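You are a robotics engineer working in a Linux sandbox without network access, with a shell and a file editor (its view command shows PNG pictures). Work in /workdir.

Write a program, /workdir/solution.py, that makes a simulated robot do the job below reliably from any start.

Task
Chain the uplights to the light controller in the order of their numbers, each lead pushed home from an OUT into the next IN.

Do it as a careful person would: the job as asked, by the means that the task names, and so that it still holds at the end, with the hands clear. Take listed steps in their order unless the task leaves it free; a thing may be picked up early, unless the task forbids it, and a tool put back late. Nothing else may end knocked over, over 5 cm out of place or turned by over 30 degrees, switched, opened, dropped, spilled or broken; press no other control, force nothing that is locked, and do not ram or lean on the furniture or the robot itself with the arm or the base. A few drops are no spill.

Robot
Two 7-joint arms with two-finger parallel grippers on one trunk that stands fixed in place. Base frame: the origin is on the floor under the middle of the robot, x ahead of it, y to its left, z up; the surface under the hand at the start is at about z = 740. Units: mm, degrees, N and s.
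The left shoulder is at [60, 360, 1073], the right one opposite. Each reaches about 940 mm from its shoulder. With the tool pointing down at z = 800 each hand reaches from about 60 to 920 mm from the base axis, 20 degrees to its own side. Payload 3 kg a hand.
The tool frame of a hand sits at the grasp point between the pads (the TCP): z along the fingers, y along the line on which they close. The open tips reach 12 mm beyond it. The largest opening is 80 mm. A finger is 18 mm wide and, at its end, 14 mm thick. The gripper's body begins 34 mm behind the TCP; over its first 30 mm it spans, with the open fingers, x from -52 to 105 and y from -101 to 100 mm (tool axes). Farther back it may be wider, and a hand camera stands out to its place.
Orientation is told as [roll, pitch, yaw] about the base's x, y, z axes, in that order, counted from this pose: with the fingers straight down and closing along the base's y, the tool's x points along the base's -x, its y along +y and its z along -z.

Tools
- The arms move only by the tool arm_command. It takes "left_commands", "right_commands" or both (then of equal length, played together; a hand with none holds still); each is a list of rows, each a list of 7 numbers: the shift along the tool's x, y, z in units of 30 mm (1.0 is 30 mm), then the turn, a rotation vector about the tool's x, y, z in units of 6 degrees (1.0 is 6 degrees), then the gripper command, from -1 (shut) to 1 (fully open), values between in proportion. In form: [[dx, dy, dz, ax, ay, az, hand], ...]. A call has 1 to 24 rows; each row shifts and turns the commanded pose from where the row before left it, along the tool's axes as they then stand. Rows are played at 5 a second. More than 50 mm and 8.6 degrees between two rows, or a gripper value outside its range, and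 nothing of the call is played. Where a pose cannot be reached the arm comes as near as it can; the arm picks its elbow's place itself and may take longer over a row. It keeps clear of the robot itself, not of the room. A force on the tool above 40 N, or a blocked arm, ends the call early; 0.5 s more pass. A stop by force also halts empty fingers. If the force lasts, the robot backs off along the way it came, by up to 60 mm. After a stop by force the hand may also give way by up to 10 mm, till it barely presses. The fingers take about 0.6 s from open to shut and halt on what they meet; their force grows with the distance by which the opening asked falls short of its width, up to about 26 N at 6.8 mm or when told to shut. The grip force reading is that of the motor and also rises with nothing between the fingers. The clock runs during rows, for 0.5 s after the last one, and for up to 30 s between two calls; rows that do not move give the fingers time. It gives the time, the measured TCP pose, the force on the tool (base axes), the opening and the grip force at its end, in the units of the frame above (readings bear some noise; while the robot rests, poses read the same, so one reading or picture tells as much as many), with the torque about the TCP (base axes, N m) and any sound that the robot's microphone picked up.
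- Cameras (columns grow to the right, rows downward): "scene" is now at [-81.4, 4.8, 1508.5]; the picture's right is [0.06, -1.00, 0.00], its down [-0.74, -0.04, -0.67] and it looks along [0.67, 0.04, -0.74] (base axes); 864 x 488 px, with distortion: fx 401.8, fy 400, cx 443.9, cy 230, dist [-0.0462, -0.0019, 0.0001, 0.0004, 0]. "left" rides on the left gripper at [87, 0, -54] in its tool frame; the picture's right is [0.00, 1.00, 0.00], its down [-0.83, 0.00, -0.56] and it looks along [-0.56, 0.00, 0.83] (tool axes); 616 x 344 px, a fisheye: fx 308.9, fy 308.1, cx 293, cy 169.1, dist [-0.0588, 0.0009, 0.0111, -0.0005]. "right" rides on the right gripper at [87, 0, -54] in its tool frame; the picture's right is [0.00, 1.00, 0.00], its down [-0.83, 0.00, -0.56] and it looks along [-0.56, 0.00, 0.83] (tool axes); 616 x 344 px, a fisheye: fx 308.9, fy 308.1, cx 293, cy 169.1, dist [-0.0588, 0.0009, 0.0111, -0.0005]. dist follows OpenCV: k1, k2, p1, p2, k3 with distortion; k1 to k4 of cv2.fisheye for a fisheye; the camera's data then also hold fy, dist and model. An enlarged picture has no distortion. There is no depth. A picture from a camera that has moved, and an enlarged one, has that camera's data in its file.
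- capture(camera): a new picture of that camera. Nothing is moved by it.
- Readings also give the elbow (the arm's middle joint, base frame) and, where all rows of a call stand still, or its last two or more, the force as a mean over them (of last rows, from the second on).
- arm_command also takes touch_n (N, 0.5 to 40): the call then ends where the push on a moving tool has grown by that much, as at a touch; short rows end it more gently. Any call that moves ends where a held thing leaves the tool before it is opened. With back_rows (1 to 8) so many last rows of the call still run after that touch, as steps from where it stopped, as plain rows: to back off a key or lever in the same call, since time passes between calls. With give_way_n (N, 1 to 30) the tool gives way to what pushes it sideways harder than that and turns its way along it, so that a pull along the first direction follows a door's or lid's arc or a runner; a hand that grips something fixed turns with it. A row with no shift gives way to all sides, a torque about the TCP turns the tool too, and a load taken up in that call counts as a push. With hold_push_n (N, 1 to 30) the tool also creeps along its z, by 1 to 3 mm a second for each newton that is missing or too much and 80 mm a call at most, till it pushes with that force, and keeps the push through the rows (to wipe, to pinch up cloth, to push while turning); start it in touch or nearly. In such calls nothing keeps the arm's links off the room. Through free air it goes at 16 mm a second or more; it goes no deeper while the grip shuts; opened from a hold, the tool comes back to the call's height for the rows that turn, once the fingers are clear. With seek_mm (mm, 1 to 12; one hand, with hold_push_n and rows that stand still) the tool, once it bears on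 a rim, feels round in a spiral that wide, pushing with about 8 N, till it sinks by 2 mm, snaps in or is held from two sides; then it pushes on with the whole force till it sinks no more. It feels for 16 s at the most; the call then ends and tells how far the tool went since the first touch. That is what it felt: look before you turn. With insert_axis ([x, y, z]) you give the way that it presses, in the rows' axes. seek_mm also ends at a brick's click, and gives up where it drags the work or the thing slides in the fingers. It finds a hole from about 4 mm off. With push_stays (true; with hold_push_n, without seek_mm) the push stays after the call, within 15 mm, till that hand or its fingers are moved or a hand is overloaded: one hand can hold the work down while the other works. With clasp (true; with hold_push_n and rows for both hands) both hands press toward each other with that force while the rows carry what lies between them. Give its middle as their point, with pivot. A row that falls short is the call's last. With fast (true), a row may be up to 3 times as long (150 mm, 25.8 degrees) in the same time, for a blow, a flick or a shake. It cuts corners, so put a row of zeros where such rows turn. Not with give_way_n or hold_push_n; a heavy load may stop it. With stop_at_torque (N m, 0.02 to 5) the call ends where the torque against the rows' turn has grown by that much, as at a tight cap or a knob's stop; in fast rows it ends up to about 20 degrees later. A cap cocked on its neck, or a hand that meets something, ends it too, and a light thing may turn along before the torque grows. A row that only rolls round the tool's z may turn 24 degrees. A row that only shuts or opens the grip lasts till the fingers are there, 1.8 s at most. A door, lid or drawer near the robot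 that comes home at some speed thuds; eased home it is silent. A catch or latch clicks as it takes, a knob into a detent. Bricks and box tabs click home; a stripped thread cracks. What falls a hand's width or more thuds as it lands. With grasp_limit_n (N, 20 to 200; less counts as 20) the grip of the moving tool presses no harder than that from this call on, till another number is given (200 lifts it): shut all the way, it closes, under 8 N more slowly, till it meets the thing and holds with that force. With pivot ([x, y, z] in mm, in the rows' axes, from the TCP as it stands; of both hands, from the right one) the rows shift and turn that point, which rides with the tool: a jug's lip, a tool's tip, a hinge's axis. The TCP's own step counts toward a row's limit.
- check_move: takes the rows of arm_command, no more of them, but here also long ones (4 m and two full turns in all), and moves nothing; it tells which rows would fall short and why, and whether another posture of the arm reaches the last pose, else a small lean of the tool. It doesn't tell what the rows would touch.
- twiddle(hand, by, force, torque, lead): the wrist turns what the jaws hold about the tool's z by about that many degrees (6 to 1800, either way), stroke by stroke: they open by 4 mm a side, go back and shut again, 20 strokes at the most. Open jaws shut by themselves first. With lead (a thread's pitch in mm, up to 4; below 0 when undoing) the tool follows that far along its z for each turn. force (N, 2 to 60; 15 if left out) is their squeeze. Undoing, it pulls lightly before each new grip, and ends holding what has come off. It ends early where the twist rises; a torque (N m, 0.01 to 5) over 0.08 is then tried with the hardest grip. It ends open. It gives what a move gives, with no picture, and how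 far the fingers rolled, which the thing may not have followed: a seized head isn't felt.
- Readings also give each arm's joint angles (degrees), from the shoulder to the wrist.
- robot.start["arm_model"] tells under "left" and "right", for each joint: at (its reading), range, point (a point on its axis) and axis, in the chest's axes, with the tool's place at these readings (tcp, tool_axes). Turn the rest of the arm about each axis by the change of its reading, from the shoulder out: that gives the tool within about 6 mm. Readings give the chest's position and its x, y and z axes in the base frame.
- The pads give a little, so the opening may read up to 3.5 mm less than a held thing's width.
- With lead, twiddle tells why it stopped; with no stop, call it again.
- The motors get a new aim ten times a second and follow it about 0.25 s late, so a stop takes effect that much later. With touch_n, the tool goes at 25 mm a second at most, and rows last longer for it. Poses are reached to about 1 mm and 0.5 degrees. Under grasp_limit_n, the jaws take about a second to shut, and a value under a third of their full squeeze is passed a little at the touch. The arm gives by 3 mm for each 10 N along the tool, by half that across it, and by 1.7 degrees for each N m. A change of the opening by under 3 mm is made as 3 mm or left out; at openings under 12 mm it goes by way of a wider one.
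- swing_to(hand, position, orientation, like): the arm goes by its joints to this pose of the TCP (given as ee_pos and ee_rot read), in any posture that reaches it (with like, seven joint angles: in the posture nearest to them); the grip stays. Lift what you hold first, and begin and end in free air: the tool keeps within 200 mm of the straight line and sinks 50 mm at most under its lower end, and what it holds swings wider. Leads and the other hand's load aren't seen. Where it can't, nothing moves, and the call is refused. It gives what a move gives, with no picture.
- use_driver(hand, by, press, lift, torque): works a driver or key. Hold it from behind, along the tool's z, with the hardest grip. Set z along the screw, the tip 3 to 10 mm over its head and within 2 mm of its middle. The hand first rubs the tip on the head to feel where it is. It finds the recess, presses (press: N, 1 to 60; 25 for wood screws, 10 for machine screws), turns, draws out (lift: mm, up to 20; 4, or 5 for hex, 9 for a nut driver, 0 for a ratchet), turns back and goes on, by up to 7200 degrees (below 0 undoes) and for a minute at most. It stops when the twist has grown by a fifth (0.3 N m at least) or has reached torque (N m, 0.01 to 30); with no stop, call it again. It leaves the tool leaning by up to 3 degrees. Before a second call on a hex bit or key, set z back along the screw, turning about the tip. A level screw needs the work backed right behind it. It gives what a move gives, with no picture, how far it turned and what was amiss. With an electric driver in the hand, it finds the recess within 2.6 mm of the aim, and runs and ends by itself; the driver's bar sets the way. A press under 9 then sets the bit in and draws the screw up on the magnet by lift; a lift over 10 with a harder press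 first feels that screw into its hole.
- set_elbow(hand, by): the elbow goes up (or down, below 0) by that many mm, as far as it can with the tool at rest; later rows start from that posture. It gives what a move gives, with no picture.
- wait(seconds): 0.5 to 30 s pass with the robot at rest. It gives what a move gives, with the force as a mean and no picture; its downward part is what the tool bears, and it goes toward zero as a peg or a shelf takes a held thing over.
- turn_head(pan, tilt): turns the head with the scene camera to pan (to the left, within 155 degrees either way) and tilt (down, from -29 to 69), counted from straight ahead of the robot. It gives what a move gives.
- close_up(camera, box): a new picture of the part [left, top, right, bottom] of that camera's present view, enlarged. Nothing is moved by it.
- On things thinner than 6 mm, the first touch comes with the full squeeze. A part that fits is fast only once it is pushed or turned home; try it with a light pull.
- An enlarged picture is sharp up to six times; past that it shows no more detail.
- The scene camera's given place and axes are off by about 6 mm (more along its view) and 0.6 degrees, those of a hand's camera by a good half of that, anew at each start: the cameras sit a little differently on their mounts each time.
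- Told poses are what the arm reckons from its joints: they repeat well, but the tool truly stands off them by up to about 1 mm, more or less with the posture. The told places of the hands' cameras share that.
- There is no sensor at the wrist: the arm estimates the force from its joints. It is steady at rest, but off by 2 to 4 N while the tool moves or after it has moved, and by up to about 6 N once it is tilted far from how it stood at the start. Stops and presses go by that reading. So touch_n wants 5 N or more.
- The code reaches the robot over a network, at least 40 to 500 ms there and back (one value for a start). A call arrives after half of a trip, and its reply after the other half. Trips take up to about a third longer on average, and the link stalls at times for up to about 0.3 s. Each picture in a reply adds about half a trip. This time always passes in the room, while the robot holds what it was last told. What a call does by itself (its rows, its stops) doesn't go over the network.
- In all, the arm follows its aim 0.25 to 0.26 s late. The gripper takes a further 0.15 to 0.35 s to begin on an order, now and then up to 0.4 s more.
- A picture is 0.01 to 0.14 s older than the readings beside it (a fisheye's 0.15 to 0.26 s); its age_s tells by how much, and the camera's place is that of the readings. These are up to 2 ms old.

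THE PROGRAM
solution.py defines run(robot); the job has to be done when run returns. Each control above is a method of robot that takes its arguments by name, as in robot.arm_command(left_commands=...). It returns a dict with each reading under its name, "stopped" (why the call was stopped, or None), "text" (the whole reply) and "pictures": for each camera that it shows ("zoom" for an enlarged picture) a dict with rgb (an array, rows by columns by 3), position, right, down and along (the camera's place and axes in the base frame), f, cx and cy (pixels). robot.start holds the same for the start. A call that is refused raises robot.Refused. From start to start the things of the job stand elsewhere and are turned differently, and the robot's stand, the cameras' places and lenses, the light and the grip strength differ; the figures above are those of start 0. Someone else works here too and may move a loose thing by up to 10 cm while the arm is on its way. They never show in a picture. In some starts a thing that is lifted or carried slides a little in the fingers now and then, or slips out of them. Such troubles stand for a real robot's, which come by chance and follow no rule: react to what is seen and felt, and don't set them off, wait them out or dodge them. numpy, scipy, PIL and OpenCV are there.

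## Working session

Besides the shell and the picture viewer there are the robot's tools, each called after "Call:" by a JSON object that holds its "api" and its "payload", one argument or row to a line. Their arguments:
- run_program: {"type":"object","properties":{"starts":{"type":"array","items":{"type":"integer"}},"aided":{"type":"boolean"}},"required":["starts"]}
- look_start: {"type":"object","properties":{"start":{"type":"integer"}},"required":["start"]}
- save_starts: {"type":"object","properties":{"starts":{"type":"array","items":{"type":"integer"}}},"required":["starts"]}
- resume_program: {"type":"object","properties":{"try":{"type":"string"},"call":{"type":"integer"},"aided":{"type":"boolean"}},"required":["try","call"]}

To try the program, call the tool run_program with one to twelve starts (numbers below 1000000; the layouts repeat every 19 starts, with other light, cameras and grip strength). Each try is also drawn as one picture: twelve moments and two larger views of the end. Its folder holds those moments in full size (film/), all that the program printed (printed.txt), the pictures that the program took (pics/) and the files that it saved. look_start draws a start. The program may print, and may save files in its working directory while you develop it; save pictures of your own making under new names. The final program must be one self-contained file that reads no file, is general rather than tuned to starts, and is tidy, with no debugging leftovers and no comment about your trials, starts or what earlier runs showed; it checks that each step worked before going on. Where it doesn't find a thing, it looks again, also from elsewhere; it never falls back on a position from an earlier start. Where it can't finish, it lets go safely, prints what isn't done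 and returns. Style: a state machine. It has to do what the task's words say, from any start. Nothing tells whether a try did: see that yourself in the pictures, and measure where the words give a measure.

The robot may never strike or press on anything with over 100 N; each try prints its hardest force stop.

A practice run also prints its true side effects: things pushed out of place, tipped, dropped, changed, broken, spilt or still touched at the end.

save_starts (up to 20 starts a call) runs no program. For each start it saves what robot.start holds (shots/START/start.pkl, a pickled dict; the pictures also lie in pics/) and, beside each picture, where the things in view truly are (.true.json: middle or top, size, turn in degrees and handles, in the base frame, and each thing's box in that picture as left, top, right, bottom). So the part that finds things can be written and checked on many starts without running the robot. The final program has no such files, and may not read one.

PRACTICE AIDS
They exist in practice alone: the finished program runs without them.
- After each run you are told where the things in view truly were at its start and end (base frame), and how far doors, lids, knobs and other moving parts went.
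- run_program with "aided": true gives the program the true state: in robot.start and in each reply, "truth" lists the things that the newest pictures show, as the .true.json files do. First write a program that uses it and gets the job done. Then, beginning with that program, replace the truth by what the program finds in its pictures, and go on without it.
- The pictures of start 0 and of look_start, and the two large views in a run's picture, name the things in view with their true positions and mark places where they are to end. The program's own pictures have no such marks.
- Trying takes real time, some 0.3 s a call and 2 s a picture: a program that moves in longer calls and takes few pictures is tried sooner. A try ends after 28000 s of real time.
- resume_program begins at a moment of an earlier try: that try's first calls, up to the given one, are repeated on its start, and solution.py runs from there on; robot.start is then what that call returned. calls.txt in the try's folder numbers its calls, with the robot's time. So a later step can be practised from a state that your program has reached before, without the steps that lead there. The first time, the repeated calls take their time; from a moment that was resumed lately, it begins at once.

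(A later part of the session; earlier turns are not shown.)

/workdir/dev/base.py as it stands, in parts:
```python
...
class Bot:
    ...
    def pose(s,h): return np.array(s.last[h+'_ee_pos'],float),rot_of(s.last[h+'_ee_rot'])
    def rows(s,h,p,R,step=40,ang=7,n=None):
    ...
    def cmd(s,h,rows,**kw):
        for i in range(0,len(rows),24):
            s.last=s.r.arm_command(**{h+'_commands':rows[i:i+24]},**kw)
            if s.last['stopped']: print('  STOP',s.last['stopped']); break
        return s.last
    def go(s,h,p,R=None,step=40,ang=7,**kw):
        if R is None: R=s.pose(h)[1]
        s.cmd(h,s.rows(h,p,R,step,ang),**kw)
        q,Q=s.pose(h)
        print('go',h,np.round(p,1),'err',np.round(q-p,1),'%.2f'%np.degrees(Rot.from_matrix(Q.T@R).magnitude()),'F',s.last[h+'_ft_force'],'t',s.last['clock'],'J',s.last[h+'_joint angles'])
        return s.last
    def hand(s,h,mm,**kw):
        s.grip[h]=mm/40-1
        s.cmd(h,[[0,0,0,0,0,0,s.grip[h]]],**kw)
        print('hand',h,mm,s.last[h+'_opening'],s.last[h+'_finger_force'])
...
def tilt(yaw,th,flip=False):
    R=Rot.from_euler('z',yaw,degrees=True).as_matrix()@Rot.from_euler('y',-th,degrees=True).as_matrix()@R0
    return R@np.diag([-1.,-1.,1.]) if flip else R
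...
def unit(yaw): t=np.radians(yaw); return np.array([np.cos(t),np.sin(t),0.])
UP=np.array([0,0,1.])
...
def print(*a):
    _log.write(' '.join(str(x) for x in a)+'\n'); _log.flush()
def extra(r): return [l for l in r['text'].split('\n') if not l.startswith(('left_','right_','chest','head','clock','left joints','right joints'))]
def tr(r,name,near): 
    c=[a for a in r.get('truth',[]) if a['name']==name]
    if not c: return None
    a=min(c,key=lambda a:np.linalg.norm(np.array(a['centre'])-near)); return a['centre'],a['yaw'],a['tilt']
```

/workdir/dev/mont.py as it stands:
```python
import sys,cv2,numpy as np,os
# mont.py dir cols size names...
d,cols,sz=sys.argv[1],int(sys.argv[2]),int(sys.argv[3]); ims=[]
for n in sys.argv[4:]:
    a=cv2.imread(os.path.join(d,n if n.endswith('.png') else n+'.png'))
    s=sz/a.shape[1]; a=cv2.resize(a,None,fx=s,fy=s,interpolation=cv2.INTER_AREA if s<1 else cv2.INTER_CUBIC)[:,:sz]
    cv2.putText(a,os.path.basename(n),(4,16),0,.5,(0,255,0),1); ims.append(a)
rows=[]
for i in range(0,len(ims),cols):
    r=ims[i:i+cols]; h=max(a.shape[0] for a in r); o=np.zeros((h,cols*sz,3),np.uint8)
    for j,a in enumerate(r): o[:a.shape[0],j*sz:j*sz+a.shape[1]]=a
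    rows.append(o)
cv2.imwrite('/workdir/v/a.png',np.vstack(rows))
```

```bash
cd /workdir && cut -c1-170 runs/013_start0/log.txt; tail -30 runs/013_start0/calls.txt | cut -c1-100 | head -8
```

```text
go left [ 520  330 1000] err [-0.3  0.5  0.4] 0.34 F [-1.1, -1.8, -4.0] t 21.9 J [11.8, -5.9, -19.7, 138.6, 41.3, 59.8, -123.0]
go left [ 430  520 1080] err [ 0.6 -0.4  1. ] 0.28 F [0.0, 0.1, -1.2] t 25.3 J [-19.9, -25.8, -3.1, 143.4, -1.7, 62.2, -21.7]
go right [520 100 810] err [ 0.9 -0.1  0.5] 0.40 F [2.4, 0.1, 3.3] t 27.5 J [80.7, 42.9, -34.9, 116.6, -12.8, 9.3, 69.9]
go right [572.5 245.1 798.6] err [-0.4  0.2  0.5] 0.53 F [1.9, -2.5, 2.5] t 29.5 J [71.1, 61.8, -25.8, 75.7, -7.3, 29.5, 67.5]
go right [600.5 245.1 798.6] err [0.3 0.2 0.3] 0.20 F [1.3, -0.5, 1.6] t 30.9 J [67.1, 65.3, -24.3, 68.1, -6.5, 32.9, 64.5]
go right [600.5 245.1 798.6] err [0.2 0.2 0.1] 0.20 F [0.9, -0.5, 1.6] t 31.6 J [67.1, 65.3, -24.3, 68.2, -6.5, 32.9, 64.5]
start at 61.8 lat 0.2 z 798.7 F 0.9 -0.5 1.6 [-0.2, -29.9, 0.1] ([621.0, 244.0, 789.0], -91.0, 92) ([732.0, 290.0, 785.0], -90.0, 0) None 
0 at 60.9 lat -0.0 z 798.3 F 3.5 -0.9 1.5 [-0.2, -29.9, 0.1] ([622.0, 244.0, 788.0], -91.0, 92) ([732.0, 290.0, 785.0], -90.0, 0) None 
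1 at 58.6 lat 0.3 z 798.7 F 0.9 -0.2 0.7 [-0.2, -29.9, 0.1] ([625.0, 244.0, 789.0], -91.0, 92) ([732.0, 290.0, 785.0], -90.0, 0) None 
2 at 56.8 lat 0.3 z 798.5 F 1.1 0.9 1.2 [-0.2, -29.9, 0.1] ([627.0, 244.0, 788.0], -91.0, 92) ([732.0, 290.0, 785.0], -90.0, 0) None 
3 at 55.3 lat 0.9 z 798.5 F -1.6 3.2 3.4 [-0.1, -29.9, 0.3] ([628.0, 245.0, 789.0], -90.0, 92) ([732.0, 290.0, 785.0], -90.0, 0) None 
4 at 52.6 lat 0.4 z 798.4 F 1.3 -0.2 1.0 [-0.1, -29.9, 0.3] ([631.0, 245.0, 789.0], -90.0, 92) ([732.0, 290.0, 785.0], -90.0, 0) None 
5 at 50.6 lat 0.6 z 798.7 F 1.8 2.0 2.5 [-0.1, -29.9, 0.3] ([633.0, 245.0, 789.0], -90.0, 92) ([732.0, 290.0, 785.0], -90.0, 0) None 
6 at 49.1 lat 0.5 z 798.8 F -0.8 2.1 2.0 [-0.1, -29.8, 0.3] ([634.0, 245.0, 789.0], -90.0, 92) ([732.0, 290.0, 785.0], -90.0, 0) None 
7 at 48.7 lat 0.7 z 798.8 F -3.7 0.5 3.3 [-0.2, -29.8, 0.3] ([635.0, 245.0, 789.0], -90.0, 92) ([732.0, 290.0, 785.0], -90.0, 0) None 
8 at 47.2 lat 1.1 z 798.8 F -5.5 -0.2 0.7 [-0.2, -29.7, 0.2] ([636.0, 245.0, 789.0], -90.0, 92) ([732.0, 290.0, 785.0], -90.0, 0) None 
9 at 46.8 lat 1.4 z 798.7 F -7.1 -0.9 4.2 [-0.2, -29.8, 0.1] ([636.0, 245.0, 789.0], -91.0, 92) ([732.0, 290.0, 785.0], -90.0, 0) None 
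10 at 42.7 lat 1.0 z 799.1 F -3.0 1.3 4.5 [-0.2, -29.8, 0.3] ([640.0, 245.0, 789.0], -90.0, 92) ([732.0, 290.0, 785.0], -90.0, 0) None 
11 at 41.0 lat 1.0 z 799.5 F -5.1 -0.9 5.9 [-0.2, -29.8, 0.2] ([642.0, 245.0, 789.0], -90.0, 91) ([732.0, 290.0, 785.0], -90.0, 0) None 
12 at 41.0 lat 1.1 z 799.6 F -9.4 -2.8 6.0 [-0.3, -29.7, 0.2] ([642.0, 245.0, 789.0], -90.0, 91) ([732.0, 290.0, 785.0], -90.0, 0) None 
13 at 40.8 lat 1.5 z 799.6 F -14.5 -4.7 6.5 [-0.4, -29.6, 0.1] ([642.0, 245.0, 789.0], -91.0, 91) ([732.0, 290.0, 785.0], -90.0, 0) None 
14 at 39.9 lat 1.5 z 799.3 F -17.8 -4.1 6.0 [-0.4, -29.5, 0.2] ([643.0, 245.0, 789.0], -91.0, 91) ([732.0, 290.0, 785.0], -90.0, 0) None 
15 at 37.7 lat 1.4 z 799.3 F -15.5 -5.6 6.3 [-0.4, -29.4, 0.3] ([645.0, 245.0, 789.0], -91.0, 91) ([734.0, 291.0, 785.0], -90.0, 0) None 
16 at 36.1 lat 1.4 z 799.5 F -18.0 -7.3 6.1 [-0.4, -29.5, 0.3] ([646.0, 245.0, 789.0], -91.0, 91) ([735.0, 291.0, 785.0], -89.0, 0) None 
17 at 34.6 lat 1.1 z 799.6 F -19.4 -5.6 6.9 [-0.4, -29.4, 0.3] ([648.0, 245.0, 789.0], -91.0, 91) ([736.0, 291.0, 785.0], -89.0, 0) None 
18 at 30.3 lat 0.7 z 799.5 F -13.8 -2.7 7.4 [-0.3, -29.6, 0.3] ([652.0, 245.0, 789.0], -90.0, 91) ([739.0, 292.0, 785.0], -88.0, 0) None 
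19 at 27.5 lat 0.8 z 799.7 F -11.6 -4.5 5.7 [-0.3, -29.5, 0.4] ([654.0, 245.0, 790.0], -90.0, 91) ([742.0, 292.0, 785.0], -88.0, 0) None 
20 at 26.0 lat 1.3 z 799.7 F -13.5 -5.2 7.3 [-0.4, -29.7, 0.4] ([656.0, 245.0, 790.0], -90.0, 91) ([743.0, 293.0, 785.0], -88.0, 0) None 
21 at 23.3 lat 1.4 z 799.6 F -13.4 -3.7 7.1 [-0.3, -29.6, 0.5] ([658.0, 246.0, 789.0], -89.0, 91) ([745.0, 293.0, 785.0], -88.0, 0) None 
25 30.9 s arm_command
26 31.6 s arm_command
27 31.7 s capture
28 31.8 s close_up
29 33.1 s arm_command
30 34.3 s arm_command
31 35.4 s arm_command
32 36.6 s arm_command
```

```bash
cd /workdir && cat > dev/e8.py <<'EOF'
def run(robot):
    b=Bot(robot); b.grip['right']=-1; h='right'
    n=unit(-6); l=unit(84); S=np.array([718,-78,790])-62.5*n-31*l
    R=tilt(-6,30)
    b.go('left',[593,150,1000]); b.hand('left',0)
    C=np.array([718,-78,899])+20*n+10*l
    RL=tilt(-70,15)
    b.go('left',C+60*UP,RL); b.go('left',C+18*UP,RL)
    b.last=robot.arm_command(left_commands=[[0]*6+[-1]]*12,hold_push_n=25,push_stays=True); print(extra(b.last),b.last['left_ft_force'],b.last['left_ee_pos'])
    def st(tag,r):
        p,Q=b.pose(h); F=np.array(r['right_ft_force'])
        print(tag,'d %.1f lat %.1f z %.1f'%(56.7-(S-p)@n,(p-S)@l,p[2]),'F %.1f %.1f %.1f'%(F@n,F@l,F[2]),tr(r,'blue plug',S),tr(r,'uplight',S+62*n),r['left_ft_force'][2],r.get('heard') or '',(r['stopped'] or '')[:14])
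    def step(mm,k=1):
        p,Q=b.pose(h)
        return b.cmd(h,[[*map(float,Q.T@n*mm/30/k),0,0,0,-1]]*k+[[0,0,0,0,0,0,-1]]*2)
    for dy,dz in((.3,8.8),(.3,7.8),(-.7,8.8)):
        for _ in range(2): b.go(h,S-62*n+dz*UP+dy*l,R,step=10)
        st('start %s %s'%(dy,dz),b.last)
        st('pre',step(19,6))
        for d in range(24):
            r=step(1.2); st(d,r)
            if r.get('heard') or np.array(r['right_ft_force'])@n<-30: break
        for d in range(10):
            r=step(-3); st('back',r)
        st('out',step(-20,6))
EOF
cat dev/base.py dev/e8.py > solution.py
```

```text
(no output)
```

Call:
{"api": "resume_program", "payload": {
  "try": "004_start0",
  "call": 20,
  "aided": true
}}

```text
start 0: the program ran to its end; ended at 152 s after 105 calls; force stops 0; side effects: up is still touched; up blue lead b is still touched; picture: runs/014_start0/film.png
truly, at the start (base frame, mm): red lead middle [510.0, 377.0, 743.0]; red plug middle [670.0, 415.0, 747.0], turned -116.0 degrees; red plug middle [577.0, 227.0, 747.0], turned -116.0 degrees; blue lead middle [432.0, -5.0, 743.0]; blue plug middle [507.0, 141.0, 747.0], turned -67.0 degrees; blue plug middle [589.0, -52.0, 747.0], turned -67.0 degrees; yellow lead middle [487.0, -342.0, 743.0]; yellow plug middle [567.0, -198.0, 747.0], turned -69.0 degrees; yellow plug middle [644.0, -393.0, 747.0], turned -69.0 degrees; uplight middle [691.0, -236.0, 819.0], turned -84.0 degrees; uplight middle [713.0, 92.0, 819.0], turned -83.0 degrees; uplight middle [718.0, -78.0, 819.0], turned -96.0 degrees; light controller middle [732.0, 290.0, 785.0], turned -90.0 degrees
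truly, at the end (base frame, mm): red lead middle [510.0, 377.0, 743.0]; red plug middle [577.0, 227.0, 747.0], turned -116.0 degrees; blue lead middle [436.0, -12.0, 755.0]; blue plug middle [507.0, 143.0, 748.0], turned -62.0 degrees; blue plug middle [599.0, -98.0, 790.0], turned -96.0 degrees; yellow lead middle [487.0, -342.0, 743.0]; yellow plug middle [567.0, -198.0, 747.0], turned -69.0 degrees; yellow plug middle [644.0, -393.0, 747.0], turned -69.0 degrees; uplight middle [719.0, -78.0, 819.0], turned -95.0 degrees; uplight middle [691.0, -236.0, 819.0], turned -84.0 degrees; uplight middle [713.0, 92.0, 819.0], turned -83.0 degrees; light controller middle [732.0, 290.0, 785.0], turned -90.0 degrees; wiring chart middle [923.0, 302.0, 873.0], turned -92.0 degrees
```

```bash
cd /workdir && sed 's/\.0//g' runs/014_start0/log.txt | cut -c1-150
```

```text
go left [ 593  150 1000] err [ 0.6  0.3 -0.4] 0.36 F [-0.4, -1.5, -1.7] t 21.1 J [24.2, 7.3, -10.9, 124.5, 50.9, 51, -110.5]
hand left 0 0 19.3
go left [738.9 -70.1 959. ] err [0.3 0.9 0.8] 0.28 F [-1.1, -0.4, -0.5] t 25.1 J [40.3, 49.7, -15.6, 64.2, 25.2, 57.8, -50.5]
go left [738.9 -70.1 917. ] err [-0.4 -1.3 -1.6] 0.12 F [-0.9, 0.1, -1.7] t 26.1 J [39.9, 52.5, -14.3, 65.6, 25.9, 53.3, -51.6]
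[] [-8.1, 6.9, 22.8] [741.3, -73.9, 913]
go right [591.  -95.5 798.8] err [-0.3  0.3 -0.2] 0.22 F [1.4, -0.8, 2.4] t 30.3 J [64, 39.5, -36.7, 130, -16.9, -6.3, 61.9]
go right [591.  -95.5 798.8] err [ 0.3 -0.7 -0.1] 0.22 F [0.5, -1.3, 2.1] t 31.1 J [63.8, 39.4, -36.7, 130, -17, -6.3, 61.8]
start 0.3 8.8 d -4.9 lat -0.3 z 798.7 F 0.6 -1.2 2.1 ([611, -99, 790], -96, 90) ([718, -78, 819], -96, 0) 23.2  
pre d 13.2 lat 0.9 z 798.4 F -1.7 -0.2 2.8 ([629, -100, 790], -96, 90) ([718, -78, 819], -96, 0) 22.9  
0 d 14.2 lat 0.5 z 798.6 F -1.4 -0 3 ([631, -100, 790], -96, 90) ([718, -78, 819], -96, 0) 23  
1 d 15 lat 0.7 z 798.5 F -1.5 1.5 2.5 ([631, -100, 790], -96, 90) ([718, -78, 819], -96, 0) 22.9  
2 d 16.3 lat 0.8 z 798.7 F -1.1 -0.5 3.9 ([633, -100, 790], -96, 90) ([718, -78, 819], -96, 0) 23  
3 d 16.8 lat 0.7 z 798.8 F -3.1 0.1 3.7 ([633, -100, 790], -96, 90) ([718, -78, 819], -96, 0) 22.7  
4 d 17.5 lat 0.7 z 798.5 F -5.8 0.1 4.2 ([634, -100, 790], -96, 91) ([718, -78, 819], -96, 0) 22.8  
5 d 18 lat 0.8 z 798.5 F -9.2 -0.9 4.7 ([634, -100, 790], -96, 91) ([718, -78, 819], -96, 0) 22.6  
6 d 18.2 lat 0.7 z 798.5 F -10.2 -1 4.9 ([634, -100, 790], -96, 91) ([718, -78, 819], -96, 0) 22.5  
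7 d 18.7 lat 0.5 z 798.4 F -10.5 -0.2 3.5 ([635, -101, 790], -96, 91) ([718, -78, 819], -96, 0) 22.4  
8 d 19.1 lat 0.5 z 798.3 F -13.4 -1.7 4 ([635, -101, 790], -96, 91) ([718, -78, 819], -96, 0) 22.4  
9 d 19.6 lat 0.4 z 798.4 F -14.9 -2.3 4.9 ([636, -101, 790], -96, 91) ([718, -78, 819], -96, 0) 22.3  
10 d 19.7 lat 0.3 z 798.2 F -18.5 -2.9 6.8 ([636, -101, 790], -96, 91) ([718, -78, 819], -96, 0) 22.3  
11 d 24.4 lat 0.4 z 798.5 F -8 1.5 5.7 ([641, -101, 790], -96, 91) ([718, -78, 819], -95, 0) 22.7  
12 d 24.7 lat 0.5 z 798.5 F -10.5 0 6.7 ([641, -101, 790], -96, 91) ([718, -78, 819], -95, 0) 22.6  
13 d 26.8 lat 0.6 z 798.4 F -10.4 -0.1 4.5 ([643, -101, 790], -96, 91) ([718, -78, 819], -95, 0) 22.9  
14 d 27 lat 0.6 z 798.4 F -11.9 -1.7 5.2 ([643, -101, 790], -96, 91) ([718, -78, 819], -95, 0) 22.4  
15 d 27.9 lat 0.3 z 798.5 F -12.1 -1.4 5.1 ([644, -102, 790], -96, 91) ([718, -78, 819], -95, 0) 22.6  
16 d 29.9 lat 0.5 z 798.1 F -8.8 -0.1 5.2 ([646, -102, 790], -96, 91) ([718, -78, 819], -95, 0) 22.7 snap 
back d 29.9 lat 0.5 z 798 F -0.4 1.5 3.9 ([646, -102, 790], -96, 91) ([718, -78, 819], -95, 0) 23  
back d 29.8 lat 0.5 z 798.3 F 7.9 2.4 1.1 ([646, -102, 790], -96, 91) ([718, -78, 819], -95, 0) 23.2  
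back d 27.6 lat 0.6 z 798.4 F 9.6 2.4 1.2 ([644, -102, 790], -96, 91) ([718, -78, 819], -95, 0) 23.4  
back d 24.5 lat 0.3 z 798.4 F 9.3 2 2.7 ([640, -101, 790], -96, 91) ([718, -78, 819], -95, 0) 23.2  
back d 21.9 lat 0.3 z 798.4 F 8.7 4 3.3 ([638, -101, 790], -96, 91) ([718, -78, 819], -95, 0) 23.2  
back d 17.1 lat 0.3 z 798.3 F 4.8 2.6 1.3 ([633, -101, 790], -96, 91) ([718, -78, 819], -95, 0) 22.8  
back d 13.5 lat 0.5 z 798.1 F 4.2 2.7 3.8 ([629, -100, 790], -96, 91) ([718, -78, 819], -95, 0) 23  
back d 9.5 lat 0.4 z 798.4 F 0.4 1.8 1.8 ([625, -100, 790], -96, 91) ([718, -78, 819], -95, 0) 23 pop 
back d 7.2 lat 0.4 z 798.3 F 2.2 -0.8 2.7 ([623, -100, 790], -96, 91) ([718, -78, 819], -95, 0) 23  
back d 4.1 lat 0.3 z 798.3 F 4.3 -0.5 1.2 ([620, -99, 789], -96, 91) ([718, -78, 819], -95, 0) 23.1  
out d -16 lat -0.1 z 798.4 F 0.3 0 3.5 ([600, -98, 790], -96, 91) ([718, -78, 819], -95, 0) 22.9  
go right [591.  -95.5 797.8] err [-0.2  0.9  0.3] 0.22 F [1.3, -1.1, 2.4] t 68.5 J [64, 39.6, -36.5, 130, -15.9, -6.3, 61]
go right [591.  -95.5 797.8] err [-0.6  0.  -0.3] 0.53 F [0.5, 0.4, 3.2] t 69.3 J [64, 39.4, -36.5, 129.9, -16, -5.5, 60.8]
start 0.3 7.8 d -5.9 lat 0.3 z 797.5 F 0.5 0.5 3.2 ([610, -99, 789], -96, 90) ([718, -78, 819], -96, 0) 23  
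pre d 11.2 lat 0.3 z 797 F -5.1 -1.2 0.2 ([627, -100, 789], -96, 92) ([718, -78, 819], -95, 0) 22.7  
0 d 11.7 lat 0.5 z 797.1 F -7.1 -2.4 1.2 ([628, -100, 789], -96, 92) ([718, -78, 819], -95, 0) 22.7  
1 d 15.1 lat 0.4 z 797.8 F -4.6 -0.4 3.9 ([631, -100, 789], -96, 92) ([718, -78, 819], -95, 0) 22.8  
2 d 15.9 lat 0.4 z 797.5 F -5.8 -1.6 3.1 ([632, -100, 789], -96, 92) ([718, -78, 819], -95, 0) 22.8  
3 d 16.9 lat 0.3 z 797.8 F -3.6 0 3.2 ([633, -101, 789], -96, 92) ([718, -78, 819], -95, 0) 22.6  
4 d 17.4 lat 0.4 z 797.9 F -4 -1 3.4 ([633, -101, 789], -96, 91) ([718, -78, 819], -95, 0) 22.5  
5 d 17.4 lat 0.4 z 797.9 F -7.9 -2 4.1 ([633, -101, 789], -96, 91) ([718, -78, 819], -95, 0) 22.7  
6 d 17.5 lat 0.3 z 797.9 F -10.6 -1.3 4.5 ([633, -101, 789], -96, 91) ([718, -78, 819], -95, 0) 22.3  
7 d 17.7 lat 0.3 z 797.8 F -12.7 -1.6 4.9 ([633, -101, 789], -96, 91) ([718, -78, 819], -95, 0) 22.4  
8 d 18.4 lat 0.3 z 797.8 F -13.8 -2 5.3 ([634, -101, 789], -96, 91) ([718, -78, 819], -95, 0) 23.9  
9 d 18.4 lat 0.3 z 797.8 F -15.9 -2.5 6.1 ([634, -101, 789], -96, 91) ([718, -78, 819], -95, 0) 23.9  
10 d 18.5 lat 0.3 z 797.8 F -18.7 -3.2 6.7 ([634, -101, 789], -96, 91) ([718, -78, 819], -95, 0) 23.8  
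11 d 18.8 lat 0.4 z 797.7 F -24 -4 6.9 ([634, -101, 789], -96, 92) ([718, -78, 819], -95, 0) 23.6  
12 d 19.1 lat 0.3 z 797.8 F -24.3 -2.6 6.8 ([634, -101, 789], -96, 92) ([718, -78, 819], -95, 0) 23.4  
13 d 20.7 lat 0.3 z 797.5 F -24.9 -4.9 5.8 ([635, -101, 789], -96, 92) ([718, -78, 819], -95, 0) 23.7  
14 d 21.1 lat 0.5 z 797.4 F -27.8 -7.3 6.7 ([635, -101, 789], -96, 92) ([718, -78, 819], -95, 0) 23.5  
15 d 23.9 lat 0.3 z 797.5 F -24.9 -2.9 6.7 ([636, -101, 789], -96, 91) ([718, -78, 819], -95, 0) 23.3  
16 d 24.1 lat 0.4 z 797.5 F -26.4 -4.3 6.9 ([636, -101, 789], -96, 91) ([718, -78, 819], -95, 0) 23.4  
17 d 30.4 lat 0.4 z 797.8 F -9.3 -1.1 6 ([642, -102, 790], -96, 91) ([718, -78, 819], -95, 0) 23.9  
18 d 30.8 lat 0.4 z 797.9 F -11.9 -1.9 6.2 ([643, -102, 790], -96, 91) ([718, -78, 819], -95, 0) 23.8  
19 d 32.3 lat 0.2 z 797.6 F -11.5 -2.9 4.6 ([644, -102, 790], -96, 91) ([718, -78, 819], -95, 0) 23.7  
20 d 34.3 lat 0.1 z 797.8 F -8.4 -1.1 4.8 ([646, -102, 790], -96, 91) ([718, -78, 819], -95, 0) 23.9 snap 
back d 34.3 lat 0.1 z 797.8 F -2.4 -0.4 4 ([646, -102, 790], -96, 91) ([718, -78, 819], -95, 0) 24  
back d 34.3 lat 0.1 z 797.7 F 6.1 0.6 2.5 ([646, -102, 790], -96, 91) ([718, -78, 819], -95, 0) 24.6  
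back d 33.3 lat -0.2 z 797.5 F 11.5 1.3 0.2 ([645, -102, 790], -96, 91) ([718, -78, 819], -95, 0) 24.7  
back d 30.1 lat -0.1 z 797.6 F 10.8 2.2 1.4 ([642, -102, 790], -96, 91) ([718, -78, 819], -95, 0) 24.4  
back d 26.6 lat -0.1 z 797.5 F 11.2 2.5 1.3 ([639, -102, 789], -96, 91) ([718, -78, 819], -95, 0) 24.6  
back d 21.3 lat -0.1 z 797.4 F 6 0 2.6 ([633, -101, 789], -96, 91) ([718, -78, 819], -95, 0) 24.5  
back d 18.6 lat -0.2 z 797.2 F 5.9 1.2 0.2 ([631, -101, 789], -96, 91) ([718, -78, 819], -95, 0) 24.4  
back d 14 lat -0.2 z 797 F -0.8 0.3 1.5 ([626, -100, 789], -96, 91) ([718, -78, 819], -95, 0) 24.4 pop 
back d 11.7 lat -0.1 z 797 F 1.5 -2.3 3.5 ([624, -100, 789], -96, 91) ([718, -78, 819], -95, 0) 24.2  
back d 9 lat -0.3 z 796.7 F 2.4 -1.4 3 ([621, -100, 789], -96, 92) ([718, -78, 819], -95, 0) 24.2  
out d -11.3 lat -0.8 z 796.1 F 1.8 -1.6 3 ([601, -98, 789], -96, 92) ([718, -78, 819], -95, 0) 24.5  
go right [590.9 -96.5 798.8] err [-0.1  0.8  0.6] 0.10 F [1.5, -0.6, 1.7] t 111.9 J [64.2, 39.4, -36.6, 130.2, -15, -6.3, 60]
go right [590.9 -96.5 798.8] err [ 0.1 -0.6 -0.1] 0.10 F [0.3, 0, 1.1] t 112.7 J [64.1, 39.5, -36.6, 130.3, -15, -6.4, 59.9]
start -0.7 8.8 d -5.1 lat -1.3 z 798.7 F 0.3 0 1.1 ([607, -99, 791], -96, 92) ([718, -78, 819], -95, 0) 23.9  
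pre d 13.4 lat -0.5 z 798.3 F 0.3 3.5 4 ([626, -101, 790], -95, 90) ([719, -78, 819], -95, 0) 24.2  
0 d 13.9 lat -0.6 z 798.5 F -0.9 2.5 3 ([626, -101, 790], -95, 90) ([719, -78, 819], -95, 0) 24.2  
1 d 14.4 lat -0.7 z 798.4 F 0.9 2.8 2.9 ([627, -101, 790], -95, 90) ([719, -78, 819], -95, 0) 24  
2 d 15.9 lat -0.5 z 798.2 F -1 0.9 3 ([628, -101, 790], -95, 90) ([719, -78, 819], -95, 0) 24  
3 d 16.4 lat -0.5 z 798.4 F -3.4 0.6 2.2 ([628, -101, 790], -95, 90) ([719, -78, 819], -95, 0) 24  
4 d 18.7 lat -0.4 z 798.4 F 0.4 0.9 2.4 ([631, -101, 790], -95, 90) ([719, -78, 819], -95, 0) 24  
5 d 19.4 lat -0.5 z 798.3 F -0 1.1 2.1 ([632, -101, 790], -95, 90) ([719, -78, 819], -95, 0) 24.1  
6 d 20.7 lat -0.5 z 798.2 F -1.7 0.9 2.4 ([633, -101, 790], -95, 90) ([719, -78, 819], -95, 0) 23.9  
7 d 21.6 lat -0.5 z 798.2 F -1.8 1.2 2.6 ([634, -101, 790], -95, 90) ([719, -78, 819], -95, 0) 24.1  
8 d 22.5 lat -0.6 z 798.4 F -5.6 1.3 3.6 ([634, -101, 790], -95, 90) ([719, -78, 819], -95, 0) 23.9  
9 d 22.7 lat -0.6 z 798.4 F -6 1.3 3.8 ([635, -101, 790], -95, 90) ([719, -78, 819], -95, 0) 24  
10 d 23.2 lat -0.4 z 798.2 F -6.9 1.1 4.4 ([635, -101, 790], -95, 90) ([719, -78, 819], -95, 0) 23.7  
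11 d 23.7 lat -0.6 z 798.5 F -11.1 0 3.8 ([636, -101, 790], -95, 90) ([719, -78, 819], -95, 0) 23.5  
12 d 23.9 lat -0.5 z 798.5 F -12 -0.3 3.9 ([636, -102, 790], -95, 90) ([719, -78, 819], -95, 0) 23.6  
13 d 24.6 lat -0.4 z 798.2 F -13.2 -1.5 3.1 ([636, -101, 790], -96, 90) ([719, -78, 819], -95, 0) 23.5  
14 d 28.5 lat -0.3 z 797.9 F -6.8 0.2 3.3 ([640, -102, 790], -96, 90) ([719, -78, 819], -95, 0) 23.6  
15 d 29.5 lat -0.4 z 798.3 F -6.9 0.3 1.1 ([641, -102, 790], -95, 90) ([719, -78, 819], -95, 0) 23.8  
16 d 30.2 lat -0.1 z 797.9 F -5.1 -0.2 3.3 ([642, -102, 790], -96, 90) ([719, -78, 819], -95, 0) 23.7  
17 d 31.1 lat -0.4 z 798.2 F -5.7 2.9 1.3 ([643, -102, 790], -95, 90) ([719, -78, 819], -95, 0) 23.7  
18 d 32.6 lat -0.4 z 797.9 F -7 1 2.7 ([645, -102, 790], -95, 90) ([719, -78, 819], -95, 0) 23.7  
19 d 33.9 lat -0.3 z 798 F -6.8 -0.1 3.5 ([646, -102, 790], -95, 90) ([719, -78, 819], -95, 0) 23.9 snap 
back d 33.9 lat -0.4 z 798 F 2.3 1.8 2.1 ([646, -102, 790], -96, 90) ([719, -78, 819], -95, 0) 24.1  
back d 33.8 lat -0.3 z 798 F 8.3 2.2 -0.5 ([646, -102, 790], -96, 90) ([719, -78, 819], -95, 0) 24.4  
back d 30.7 lat -0.4 z 798.1 F 10.2 4.9 -2 ([643, -102, 790], -95, 90) ([719, -78, 819], -95, 0) 24.2  
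back d 27.7 lat -0.5 z 798.2 F 9.9 2.6 -1.4 ([640, -102, 790], -95, 90) ([719, -78, 819], -95, 0) 24.5  
back d 22.4 lat -0.4 z 797.9 F 2.8 1.2 0.7 ([634, -101, 790], -95, 90) ([719, -78, 819], -95, 0) 24.2  
back d 19.8 lat -0.5 z 798 F 5.3 0.8 0.5 ([632, -101, 790], -96, 90) ([719, -78, 819], -95, 0) 24.3  
back d 17.1 lat -0.5 z 798 F 3.8 1.7 -1.3 ([629, -101, 790], -95, 90) ([719, -78, 819], -95, 0) 24  
back d 12.6 lat -0.7 z 798.1 F 1.6 0.5 2 ([625, -101, 790], -96, 90) ([719, -78, 819], -95, 0) 24.1 pop 
back d 10.1 lat -0.7 z 797.7 F 2.8 0.3 4.3 ([622, -100, 790], -96, 90) ([719, -78, 819], -95, 0) 24  
back d 7 lat -0.9 z 798.3 F 2.5 1.1 2 ([619, -100, 790], -96, 90) ([719, -78, 819], -95, 0) 24.2  
out d -13.6 lat -1 z 798.1 F 2.3 0.1 2 ([599, -98, 790], -96, 90) ([719, -78, 819], -95, 0) 24.1  
```

```bash
cd /workdir
head -40 runs/014_start0/calls.txt | tail -22 | tr '\n' ';'
cat > dev/e9h.py <<'EOF'
def setup(robot):
    global b,h,n,l,S,R
    b=Bot(robot); b.grip['right']=-1; b.grip['left']=-1; h='right'
    n=unit(-5.7); l=unit(84.3); S=np.array([718,-78,790])-62.5*unit(-6)-31*unit(84)
    R=tilt(-5.7,30)
def depth(r):
    t=tr(r,'blue plug',S); return (np.array(t[0])-S)@n+37.3
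def st(tag,r):
    b.last=r
    p,Q=b.pose(h); F=np.array(r['right_ft_force']); t=tr(r,'blue plug',S)
    print(tag,'d %.1f (%.0f) lat %.1f z %.1f'%(56.7-(S-p)@n,depth(r),(p-S)@l,p[2]),'F %.1f %.1f %.1f'%(F@n,F@l,F[2]),t[1:],r['right_opening'],r.get('heard') or '',(r['stopped'] or '')[:60]); return r
def row(v,w=(0,0,0)):
    Q=b.pose(h)[1]; return [*map(float,Q.T@v/30),*map(float,Q.T@np.array(w)/6),b.grip[h]]
def step(mm,k=1): return b.cmd(h,[row(n*mm/k)]*k+[row(0*n)]*2)
def enter(dy,dz,d=16):
    for _ in range(2): b.cmd(h,b.rows(h,S-64*n+dz*UP+dy*l,R,10))
    st('\nstart %s %s'%(dy,dz),b.last)
    st('pre',step(d-depth(b.last),8))
def leave():
    step(-15,5); st('out',step(-28,7))
def circle(r,k=8,turns=3,grow=False):
    pts=[0*n]+[r*((i/(k*turns-1)) if grow else 1)*(np.cos(2*np.pi*i/k)*l+np.sin(2*np.pi*i/k)*UP) for i in range(k*turns-1)]+[0*n]
    return list(np.diff(pts,axis=0))
EOF
cat > dev/e9.py <<'EOF'
def run(robot):
    setup(robot)
    ax=lambda:[float(v) for v in b.pose(h)[1].T@n]
    for name in('hold','wiggle','twist','give','seek'):
        enter(.5,7.8)
        for f in(8,11,14,17):
            try:
                if name=='hold': r=robot.arm_command(right_commands=[row(0*n)]*20,hold_push_n=f,insert_axis=ax())
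                if name=='wiggle': r=robot.arm_command(right_commands=[row(v) for v in circle(1.2)],hold_push_n=f,insert_axis=ax())
                if name=='twist':
                    Q=b.pose(h)[1]
                    r=robot.arm_command(right_commands=[row(0*n,n*a) for a in[4,4,-4,-4,-4,-4,4,4]*3],hold_push_n=f,insert_axis=ax(),pivot=[float(v) for v in Q.T@(-8.6*UP)])
                if name=='give': r=robot.arm_command(right_commands=[row(.8*n)]*20,give_way_n=1,touch_n=f)
                if name=='seek': r=robot.arm_command(right_commands=[row(0*n)]*20,hold_push_n=f,insert_axis=ax(),seek_mm=2)
            except robot.Refused as e:
                print(name,'refused',e); break
            st('%s %d'%(name,f),r); print('    ',[x for x in extra(r) if 'stopped' not in x],r['clock'])
            if depth(r)>22: break
        leave()
EOF
cat dev/base.py dev/e9h.py dev/e9.py > solution.py
```

```text
19 19.5 s capture;20 19.7 s close_up;21 21.1 s arm_command;22 23.1 s arm_command;23 25.1 s arm_command;24 26.1 s arm_command;25 29.1 s arm_command;26 30.3 s arm_command;27 31.1 s arm_command;28 33.2 s arm_command;29 34.4 s arm_command;30 35.6 s arm_command;31 36.8 s arm_command;32 38.0 s arm_command;33 39.2 s arm_command;34 40.3 s arm_command;35 41.5 s arm_command;36 42.8 s arm_command;37 44.0 s arm_command;38 45.3 s arm_command;39 46.5 s arm_command;40 47.7 s arm_command;
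```

Call:
{"api": "resume_program", "payload": {
  "try": "014_start0",
  "call": 25,
  "aided": true
}}

```text
start 0: the program ran to its end; ended at 187 s after 43 calls; force stops 0; side effects: up is still touched; up blue lead b is still touched; picture: runs/015_start0/film.png
truly, at the start (base frame, mm): red lead middle [510.0, 377.0, 743.0]; red plug middle [670.0, 415.0, 747.0], turned -116.0 degrees; red plug middle [577.0, 227.0, 747.0], turned -116.0 degrees; blue lead middle [432.0, -5.0, 743.0]; blue plug middle [507.0, 141.0, 747.0], turned -67.0 degrees; blue plug middle [589.0, -52.0, 747.0], turned -67.0 degrees; yellow lead middle [487.0, -342.0, 743.0]; yellow plug middle [567.0, -198.0, 747.0], turned -69.0 degrees; yellow plug middle [644.0, -393.0, 747.0], turned -69.0 degrees; uplight middle [691.0, -236.0, 819.0], turned -84.0 degrees; uplight middle [713.0, 92.0, 819.0], turned -83.0 degrees; uplight middle [718.0, -78.0, 819.0], turned -96.0 degrees; light controller middle [732.0, 290.0, 785.0], turned -90.0 degrees
truly, at the end (base frame, mm): red lead middle [510.0, 377.0, 743.0]; red plug middle [577.0, 227.0, 747.0], turned -116.0 degrees; blue lead middle [434.0, -9.0, 755.0]; blue plug middle [507.0, 142.0, 748.0], turned -64.0 degrees; blue plug middle [596.0, -96.0, 790.0], turned -96.0 degrees; yellow lead middle [487.0, -342.0, 743.0]; yellow plug middle [567.0, -198.0, 747.0], turned -69.0 degrees; yellow plug middle [644.0, -393.0, 747.0], turned -69.0 degrees; uplight middle [719.0, -78.0, 819.0], turned -95.0 degrees; uplight middle [691.0, -236.0, 819.0], turned -84.0 degrees; uplight middle [713.0, 92.0, 819.0], turned -83.0 degrees; light controller middle [732.0, 290.0, 785.0], turned -90.0 degrees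; wiring chart middle [923.0, 302.0, 873.0], turned -92.0 degrees
```

```bash
cd /workdir && sed 's/\.0\b//g' runs/015_start0/log.txt | cut -c1-260
```

```text
start 0.5 7.8 d -6.8 (-6) lat 0.9 z 797.6 F 1.5 -0.8 2.6 (-96, 90) 13.7  
pre d 10.6 (12) lat 0.5 z 796.9 F -6.6 -1.1 2.6 (-96, 92) 13.7  
hold 8 d 11.5 (12) lat 0.6 z 797.2 F -8 -1.2 2 (-96, 92) 13.7  
     [] 38.2
hold 11 d 17.2 (18) lat 0.5 z 797.9 F -9.5 -2.9 5.2 (-96, 91) 13.7  
     [] 42.8
hold 14 d 17.7 (19) lat 0.5 z 797.7 F -12.2 -3.3 4.7 (-96, 91) 13.7  
     [] 47.4
hold 17 d 18.2 (19) lat 0.6 z 797.7 F -17.9 -6.2 5.8 (-96, 91) 13.7  
     [] 51.9
out d -19.1 (-19) lat 0.8 z 796.8 F 1.4 -2 2.6 (-96, 92) 13.7  

start 0.5 7.8 d -7.1 (-7) lat 0.6 z 798.1 F 3.1 0.1 3.2 (-96, 92) 13.7  
pre d 13.6 (15) lat 0.6 z 797.7 F -1.1 1.1 -0.2 (-96, 91) 14  
wiggle 8 d 17.4 (19) lat 0.6 z 798 F -9 -2.5 2.1 (-96, 91) 14  
     [] 66.1
wiggle 11 d 19 (20) lat 0.6 z 798.1 F -12.5 -4 4.8 (-96, 91) 14  
     [] 71.5
wiggle 14 d 20 (21) lat 0.6 z 798.2 F -12.7 -3.1 4.1 (-96, 91) 14  
     [] 76.9
wiggle 17 d 23.5 (24) lat 0.3 z 798.1 F -15.5 -3.3 6 (-96, 91) 14  
     [] 82.4
out d -14.4 (-14) lat 0.8 z 797.6 F 2.5 -1.1 2.1 (-96, 92) 14  

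start 0.5 7.8 d -7.3 (-7) lat 0.9 z 798.1 F 4.2 -2.4 0.3 (-96, 92) 14  
pre d 12 (13) lat 1.1 z 797.1 F -7.9 -1.7 1.3 (-97, 92) 14  
twist 8 d 19 (20) lat 0.6 z 798 F -7.8 -3.3 2.2 (-96, 91) 14  
     [] 96.4
twist 11 d 22.5 (23) lat 0.5 z 798.3 F -11.5 -4.7 5.9 (-96, 91) 14  
     [] 101.7
out d -17.3 (-17) lat 1.2 z 797.8 F 1.6 0.2 2.8 (-96, 92) 14  

start 0.5 7.8 d -7.3 (-8) lat 0.9 z 797.3 F 0.7 -2.4 1.1 (-96, 91) 14  
pre d 12.8 (13) lat 0.8 z 797.1 F -10.5 -2.7 1.8 (-96, 92) 14  
give 8 d 16 (16) lat 1 z 797.5 F 6.6 -2.7 3.7 (-96, 92) 14  stopped in row 3 (right hand): the force on the tool changed
     [] 111.5
give 11 d 16.8 (17) lat 0.6 z 797.6 F 4.8 -2.7 3.7 (-96, 92) 14  stopped in row 8 (right hand): the force on the tool changed
     [] 113.6
give 14 d 18.5 (19) lat 0.7 z 797.9 F 1.9 -2.4 2.6 (-96, 91) 14  stopped in row 8 (right hand): the force on the tool changed
     [] 115.7
give 17 d 19.6 (20) lat 0.7 z 798.1 F 2.4 -0.4 3.4 (-96, 91) 14  stopped in row 10 (right hand): the force on the tool change
     [] 118.1
out d -22.9 (-24) lat 0.6 z 797.6 F 1.3 0.1 1.4 (-96, 92) 14  

start 0.5 7.8 d -7.8 (-8) lat 1.3 z 797.3 F 1.6 -0.8 1.8 (-96, 93) 14  
pre d 12.8 (13) lat 0.8 z 797.1 F -7.7 -4.1 2.5 (-96, 92) 14  
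seek 8 d 20 (20) lat 0.2 z 798.9 F -0.9 -2.3 1.9 (-96, 90) 14  stopped in row 20 (right hand): it sank and bears again, or 
     ['the right tool went since the first touch: [7.1, -1.2, 1.8]'] 131.7
seek 11 d 21.7 (21) lat 0.7 z 798.9 F -5.6 -5.6 2 (-96, 90) 14  
     ['the right tool went since the first touch: [1.8, 0.1, -0.1]'] 148.6
seek 14 d 22.3 (22) lat 0.1 z 799.5 F -8.9 -4.3 -0.4 (-96, 89) 14  
     ['the right tool went since the first touch: [0.4, -0.7, 0.8]'] 165.4
seek 17 d 22.6 (22) lat 0.2 z 799 F -4 -3.8 0 (-96, 90) 14  
     ['the right tool went since the first touch: [0.3, 0.1, -0.6]'] 182.2
out d -19.3 (-20) lat 1.4 z 798.9 F 1.9 -1.9 0.2 (-96, 90) 14.2  
```

```bash
cd /workdir
cat > dev/e10.py <<'EOF'
def run(robot):
    global n,l,S,R
    setup(robot); b.grip['left']=1
    n=unit(0); l=unit(90); S=np.array([662.5,245.1,790]); R=tilt(0,30)
    ax=lambda:[float(v) for v in b.pose(h)[1].T@n]
    st('pre',step(12,6))
    for f in(7,9,10,10,11,11,12,12,13,13):
        Q=b.pose(h)[1]
        r=robot.arm_command(right_commands=[row(0*n,n*a) for a in[6,6,-6,-6,-6,-6,6,6]*3],hold_push_n=f,insert_axis=ax(),pivot=[float(v) for v in Q.T@(-8.6*UP)])
        st('twist %d'%f,r); print('   ',tr(r,'light controller',S),r['right_ee_rot'],r['clock'])
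        if r.get('heard'): break
EOF
cat dev/base.py dev/e9h.py dev/e10.py > solution.py
```

```text
(no output)
```

Call:
{"api": "resume_program", "payload": {
  "try": "013_start0",
  "call": 26,
  "aided": true
}}

```text
start 0: the program ran to its end; ended at 48 s after 4 calls; force stops 0; side effects: up blue lead b is still touched; picture: runs/016_start0/film.png
truly, at the start (base frame, mm): red lead middle [510.0, 377.0, 743.0]; red plug middle [670.0, 415.0, 747.0], turned -116.0 degrees; red plug middle [577.0, 227.0, 747.0], turned -116.0 degrees; blue lead middle [432.0, -5.0, 743.0]; blue plug middle [507.0, 141.0, 747.0], turned -67.0 degrees; blue plug middle [589.0, -52.0, 747.0], turned -67.0 degrees; yellow lead middle [487.0, -342.0, 743.0]; yellow plug middle [567.0, -198.0, 747.0], turned -69.0 degrees; yellow plug middle [644.0, -393.0, 747.0], turned -69.0 degrees; uplight middle [691.0, -236.0, 819.0], turned -84.0 degrees; uplight middle [713.0, 92.0, 819.0], turned -83.0 degrees; uplight middle [718.0, -78.0, 819.0], turned -96.0 degrees; light controller middle [732.0, 290.0, 785.0], turned -90.0 degrees
truly, at the end (base frame, mm): red lead middle [510.0, 377.0, 743.0]; red plug middle [670.0, 415.0, 747.0], turned -116.0 degrees; red plug middle [577.0, 227.0, 747.0], turned -116.0 degrees; blue lead middle [485.0, 234.0, 758.0]; blue plug middle [504.0, 169.0, 748.0], turned -167.0 degrees; blue plug middle [655.0, 245.0, 790.0], turned -90.0 degrees; yellow lead middle [487.0, -342.0, 743.0]; yellow plug middle [567.0, -198.0, 747.0], turned -69.0 degrees; yellow plug middle [644.0, -393.0, 747.0], turned -69.0 degrees; light controller middle [732.0, 290.0, 785.0], turned -90.0 degrees; uplight middle [713.0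, 92.0, 819.0], turned -83.0 degrees; wiring chart middle [923.0, 302.0, 873.0], turned -92.0 degrees; uplight middle [718.0, -78.0, 819.0], turned -96.0 degrees
```

```bash
cd /workdir && sed 's/\.0\b//g' runs/016_start0/log.txt | cut -c1-260
```

```text
pre d 6.6 (8) lat 0.3 z 798.6 F -0.1 3.1 3.4 (-90, 92) 14  
twist 7 d 17.8 (19) lat 1.4 z 798.9 F -4.2 2 2.6 (-90, 91) 14  
    ([732, 290, 785], -90, 0) [-0.3, -29.9, 0.6] 39
twist 9 d 22.6 (23) lat 1 z 799.4 F -3.6 1.3 3.9 (-90, 91) 14  
    ([732, 290, 785], -90, 0) [-0.3, -29.8, 0.6] 44.4
twist 10 d 30.2 (30) lat 2.6 z 799.3 F -12.3 -1.8 4.3 (-90, 91) 14 snap 
    ([732, 290, 785], -90, 0) [-12.5, -29.1, 6.2] 48
```

```bash
cd /workdir
python dev/mont.py runs 4 380 013_start0/b0 004_start0/a3z 004_start0/a2z 004_start0/a3 008_start0/c0 008_start0/c3 008_start0/c7 008_start0/c11; cat dev/e4.py
```

```text
def run(robot):
    b=Bot(robot)
    b.go('right',[430,-420,1080],tilt(0,0))
    k=0
    for T,views in (([652,85,825],[(20,0,270),(35,-35,280),(35,30,280),(60,0,300),(45,0,400),(80,10,350)]),
                    ([690,290,810],[(25,0,260),(40,-35,280),(40,30,280),(65,0,280),(85,0,300)]),
                    ([577,227,747],[(85,-26,190),(55,-26,200),(55,-70,220)])):
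        T=np.array(T,float)
        for el,az,d in views:
            eye=T-d*np.cos(np.radians(el))*unit(az)+d*np.sin(np.radians(el))*UP
            e,Q=look_pose(eye,T)
            p,_=b.pose('left')
            b.go('left',e,Q)
            c=cap(b,'left'); z=zoom(b,'left',c,T,220 if T[2]>750 else 150); z['tool']=b.pose('left'); c['tool']=z['tool']; save('c%d'%k,z); save('f%d'%k,c); k+=1
    b.go('left',[430,420,1080],tilt(0,0))
    b.last=robot.turn_head(pan=0,tilt=45)
    c=cap(b,'scene'); save('s0',c)
    save('s1',zoom(b,'scene',c,[680,200,800],240));save('s2',zoom(b,'scene',c,[680,-200,800],240))
    print(b.last['text'])
```

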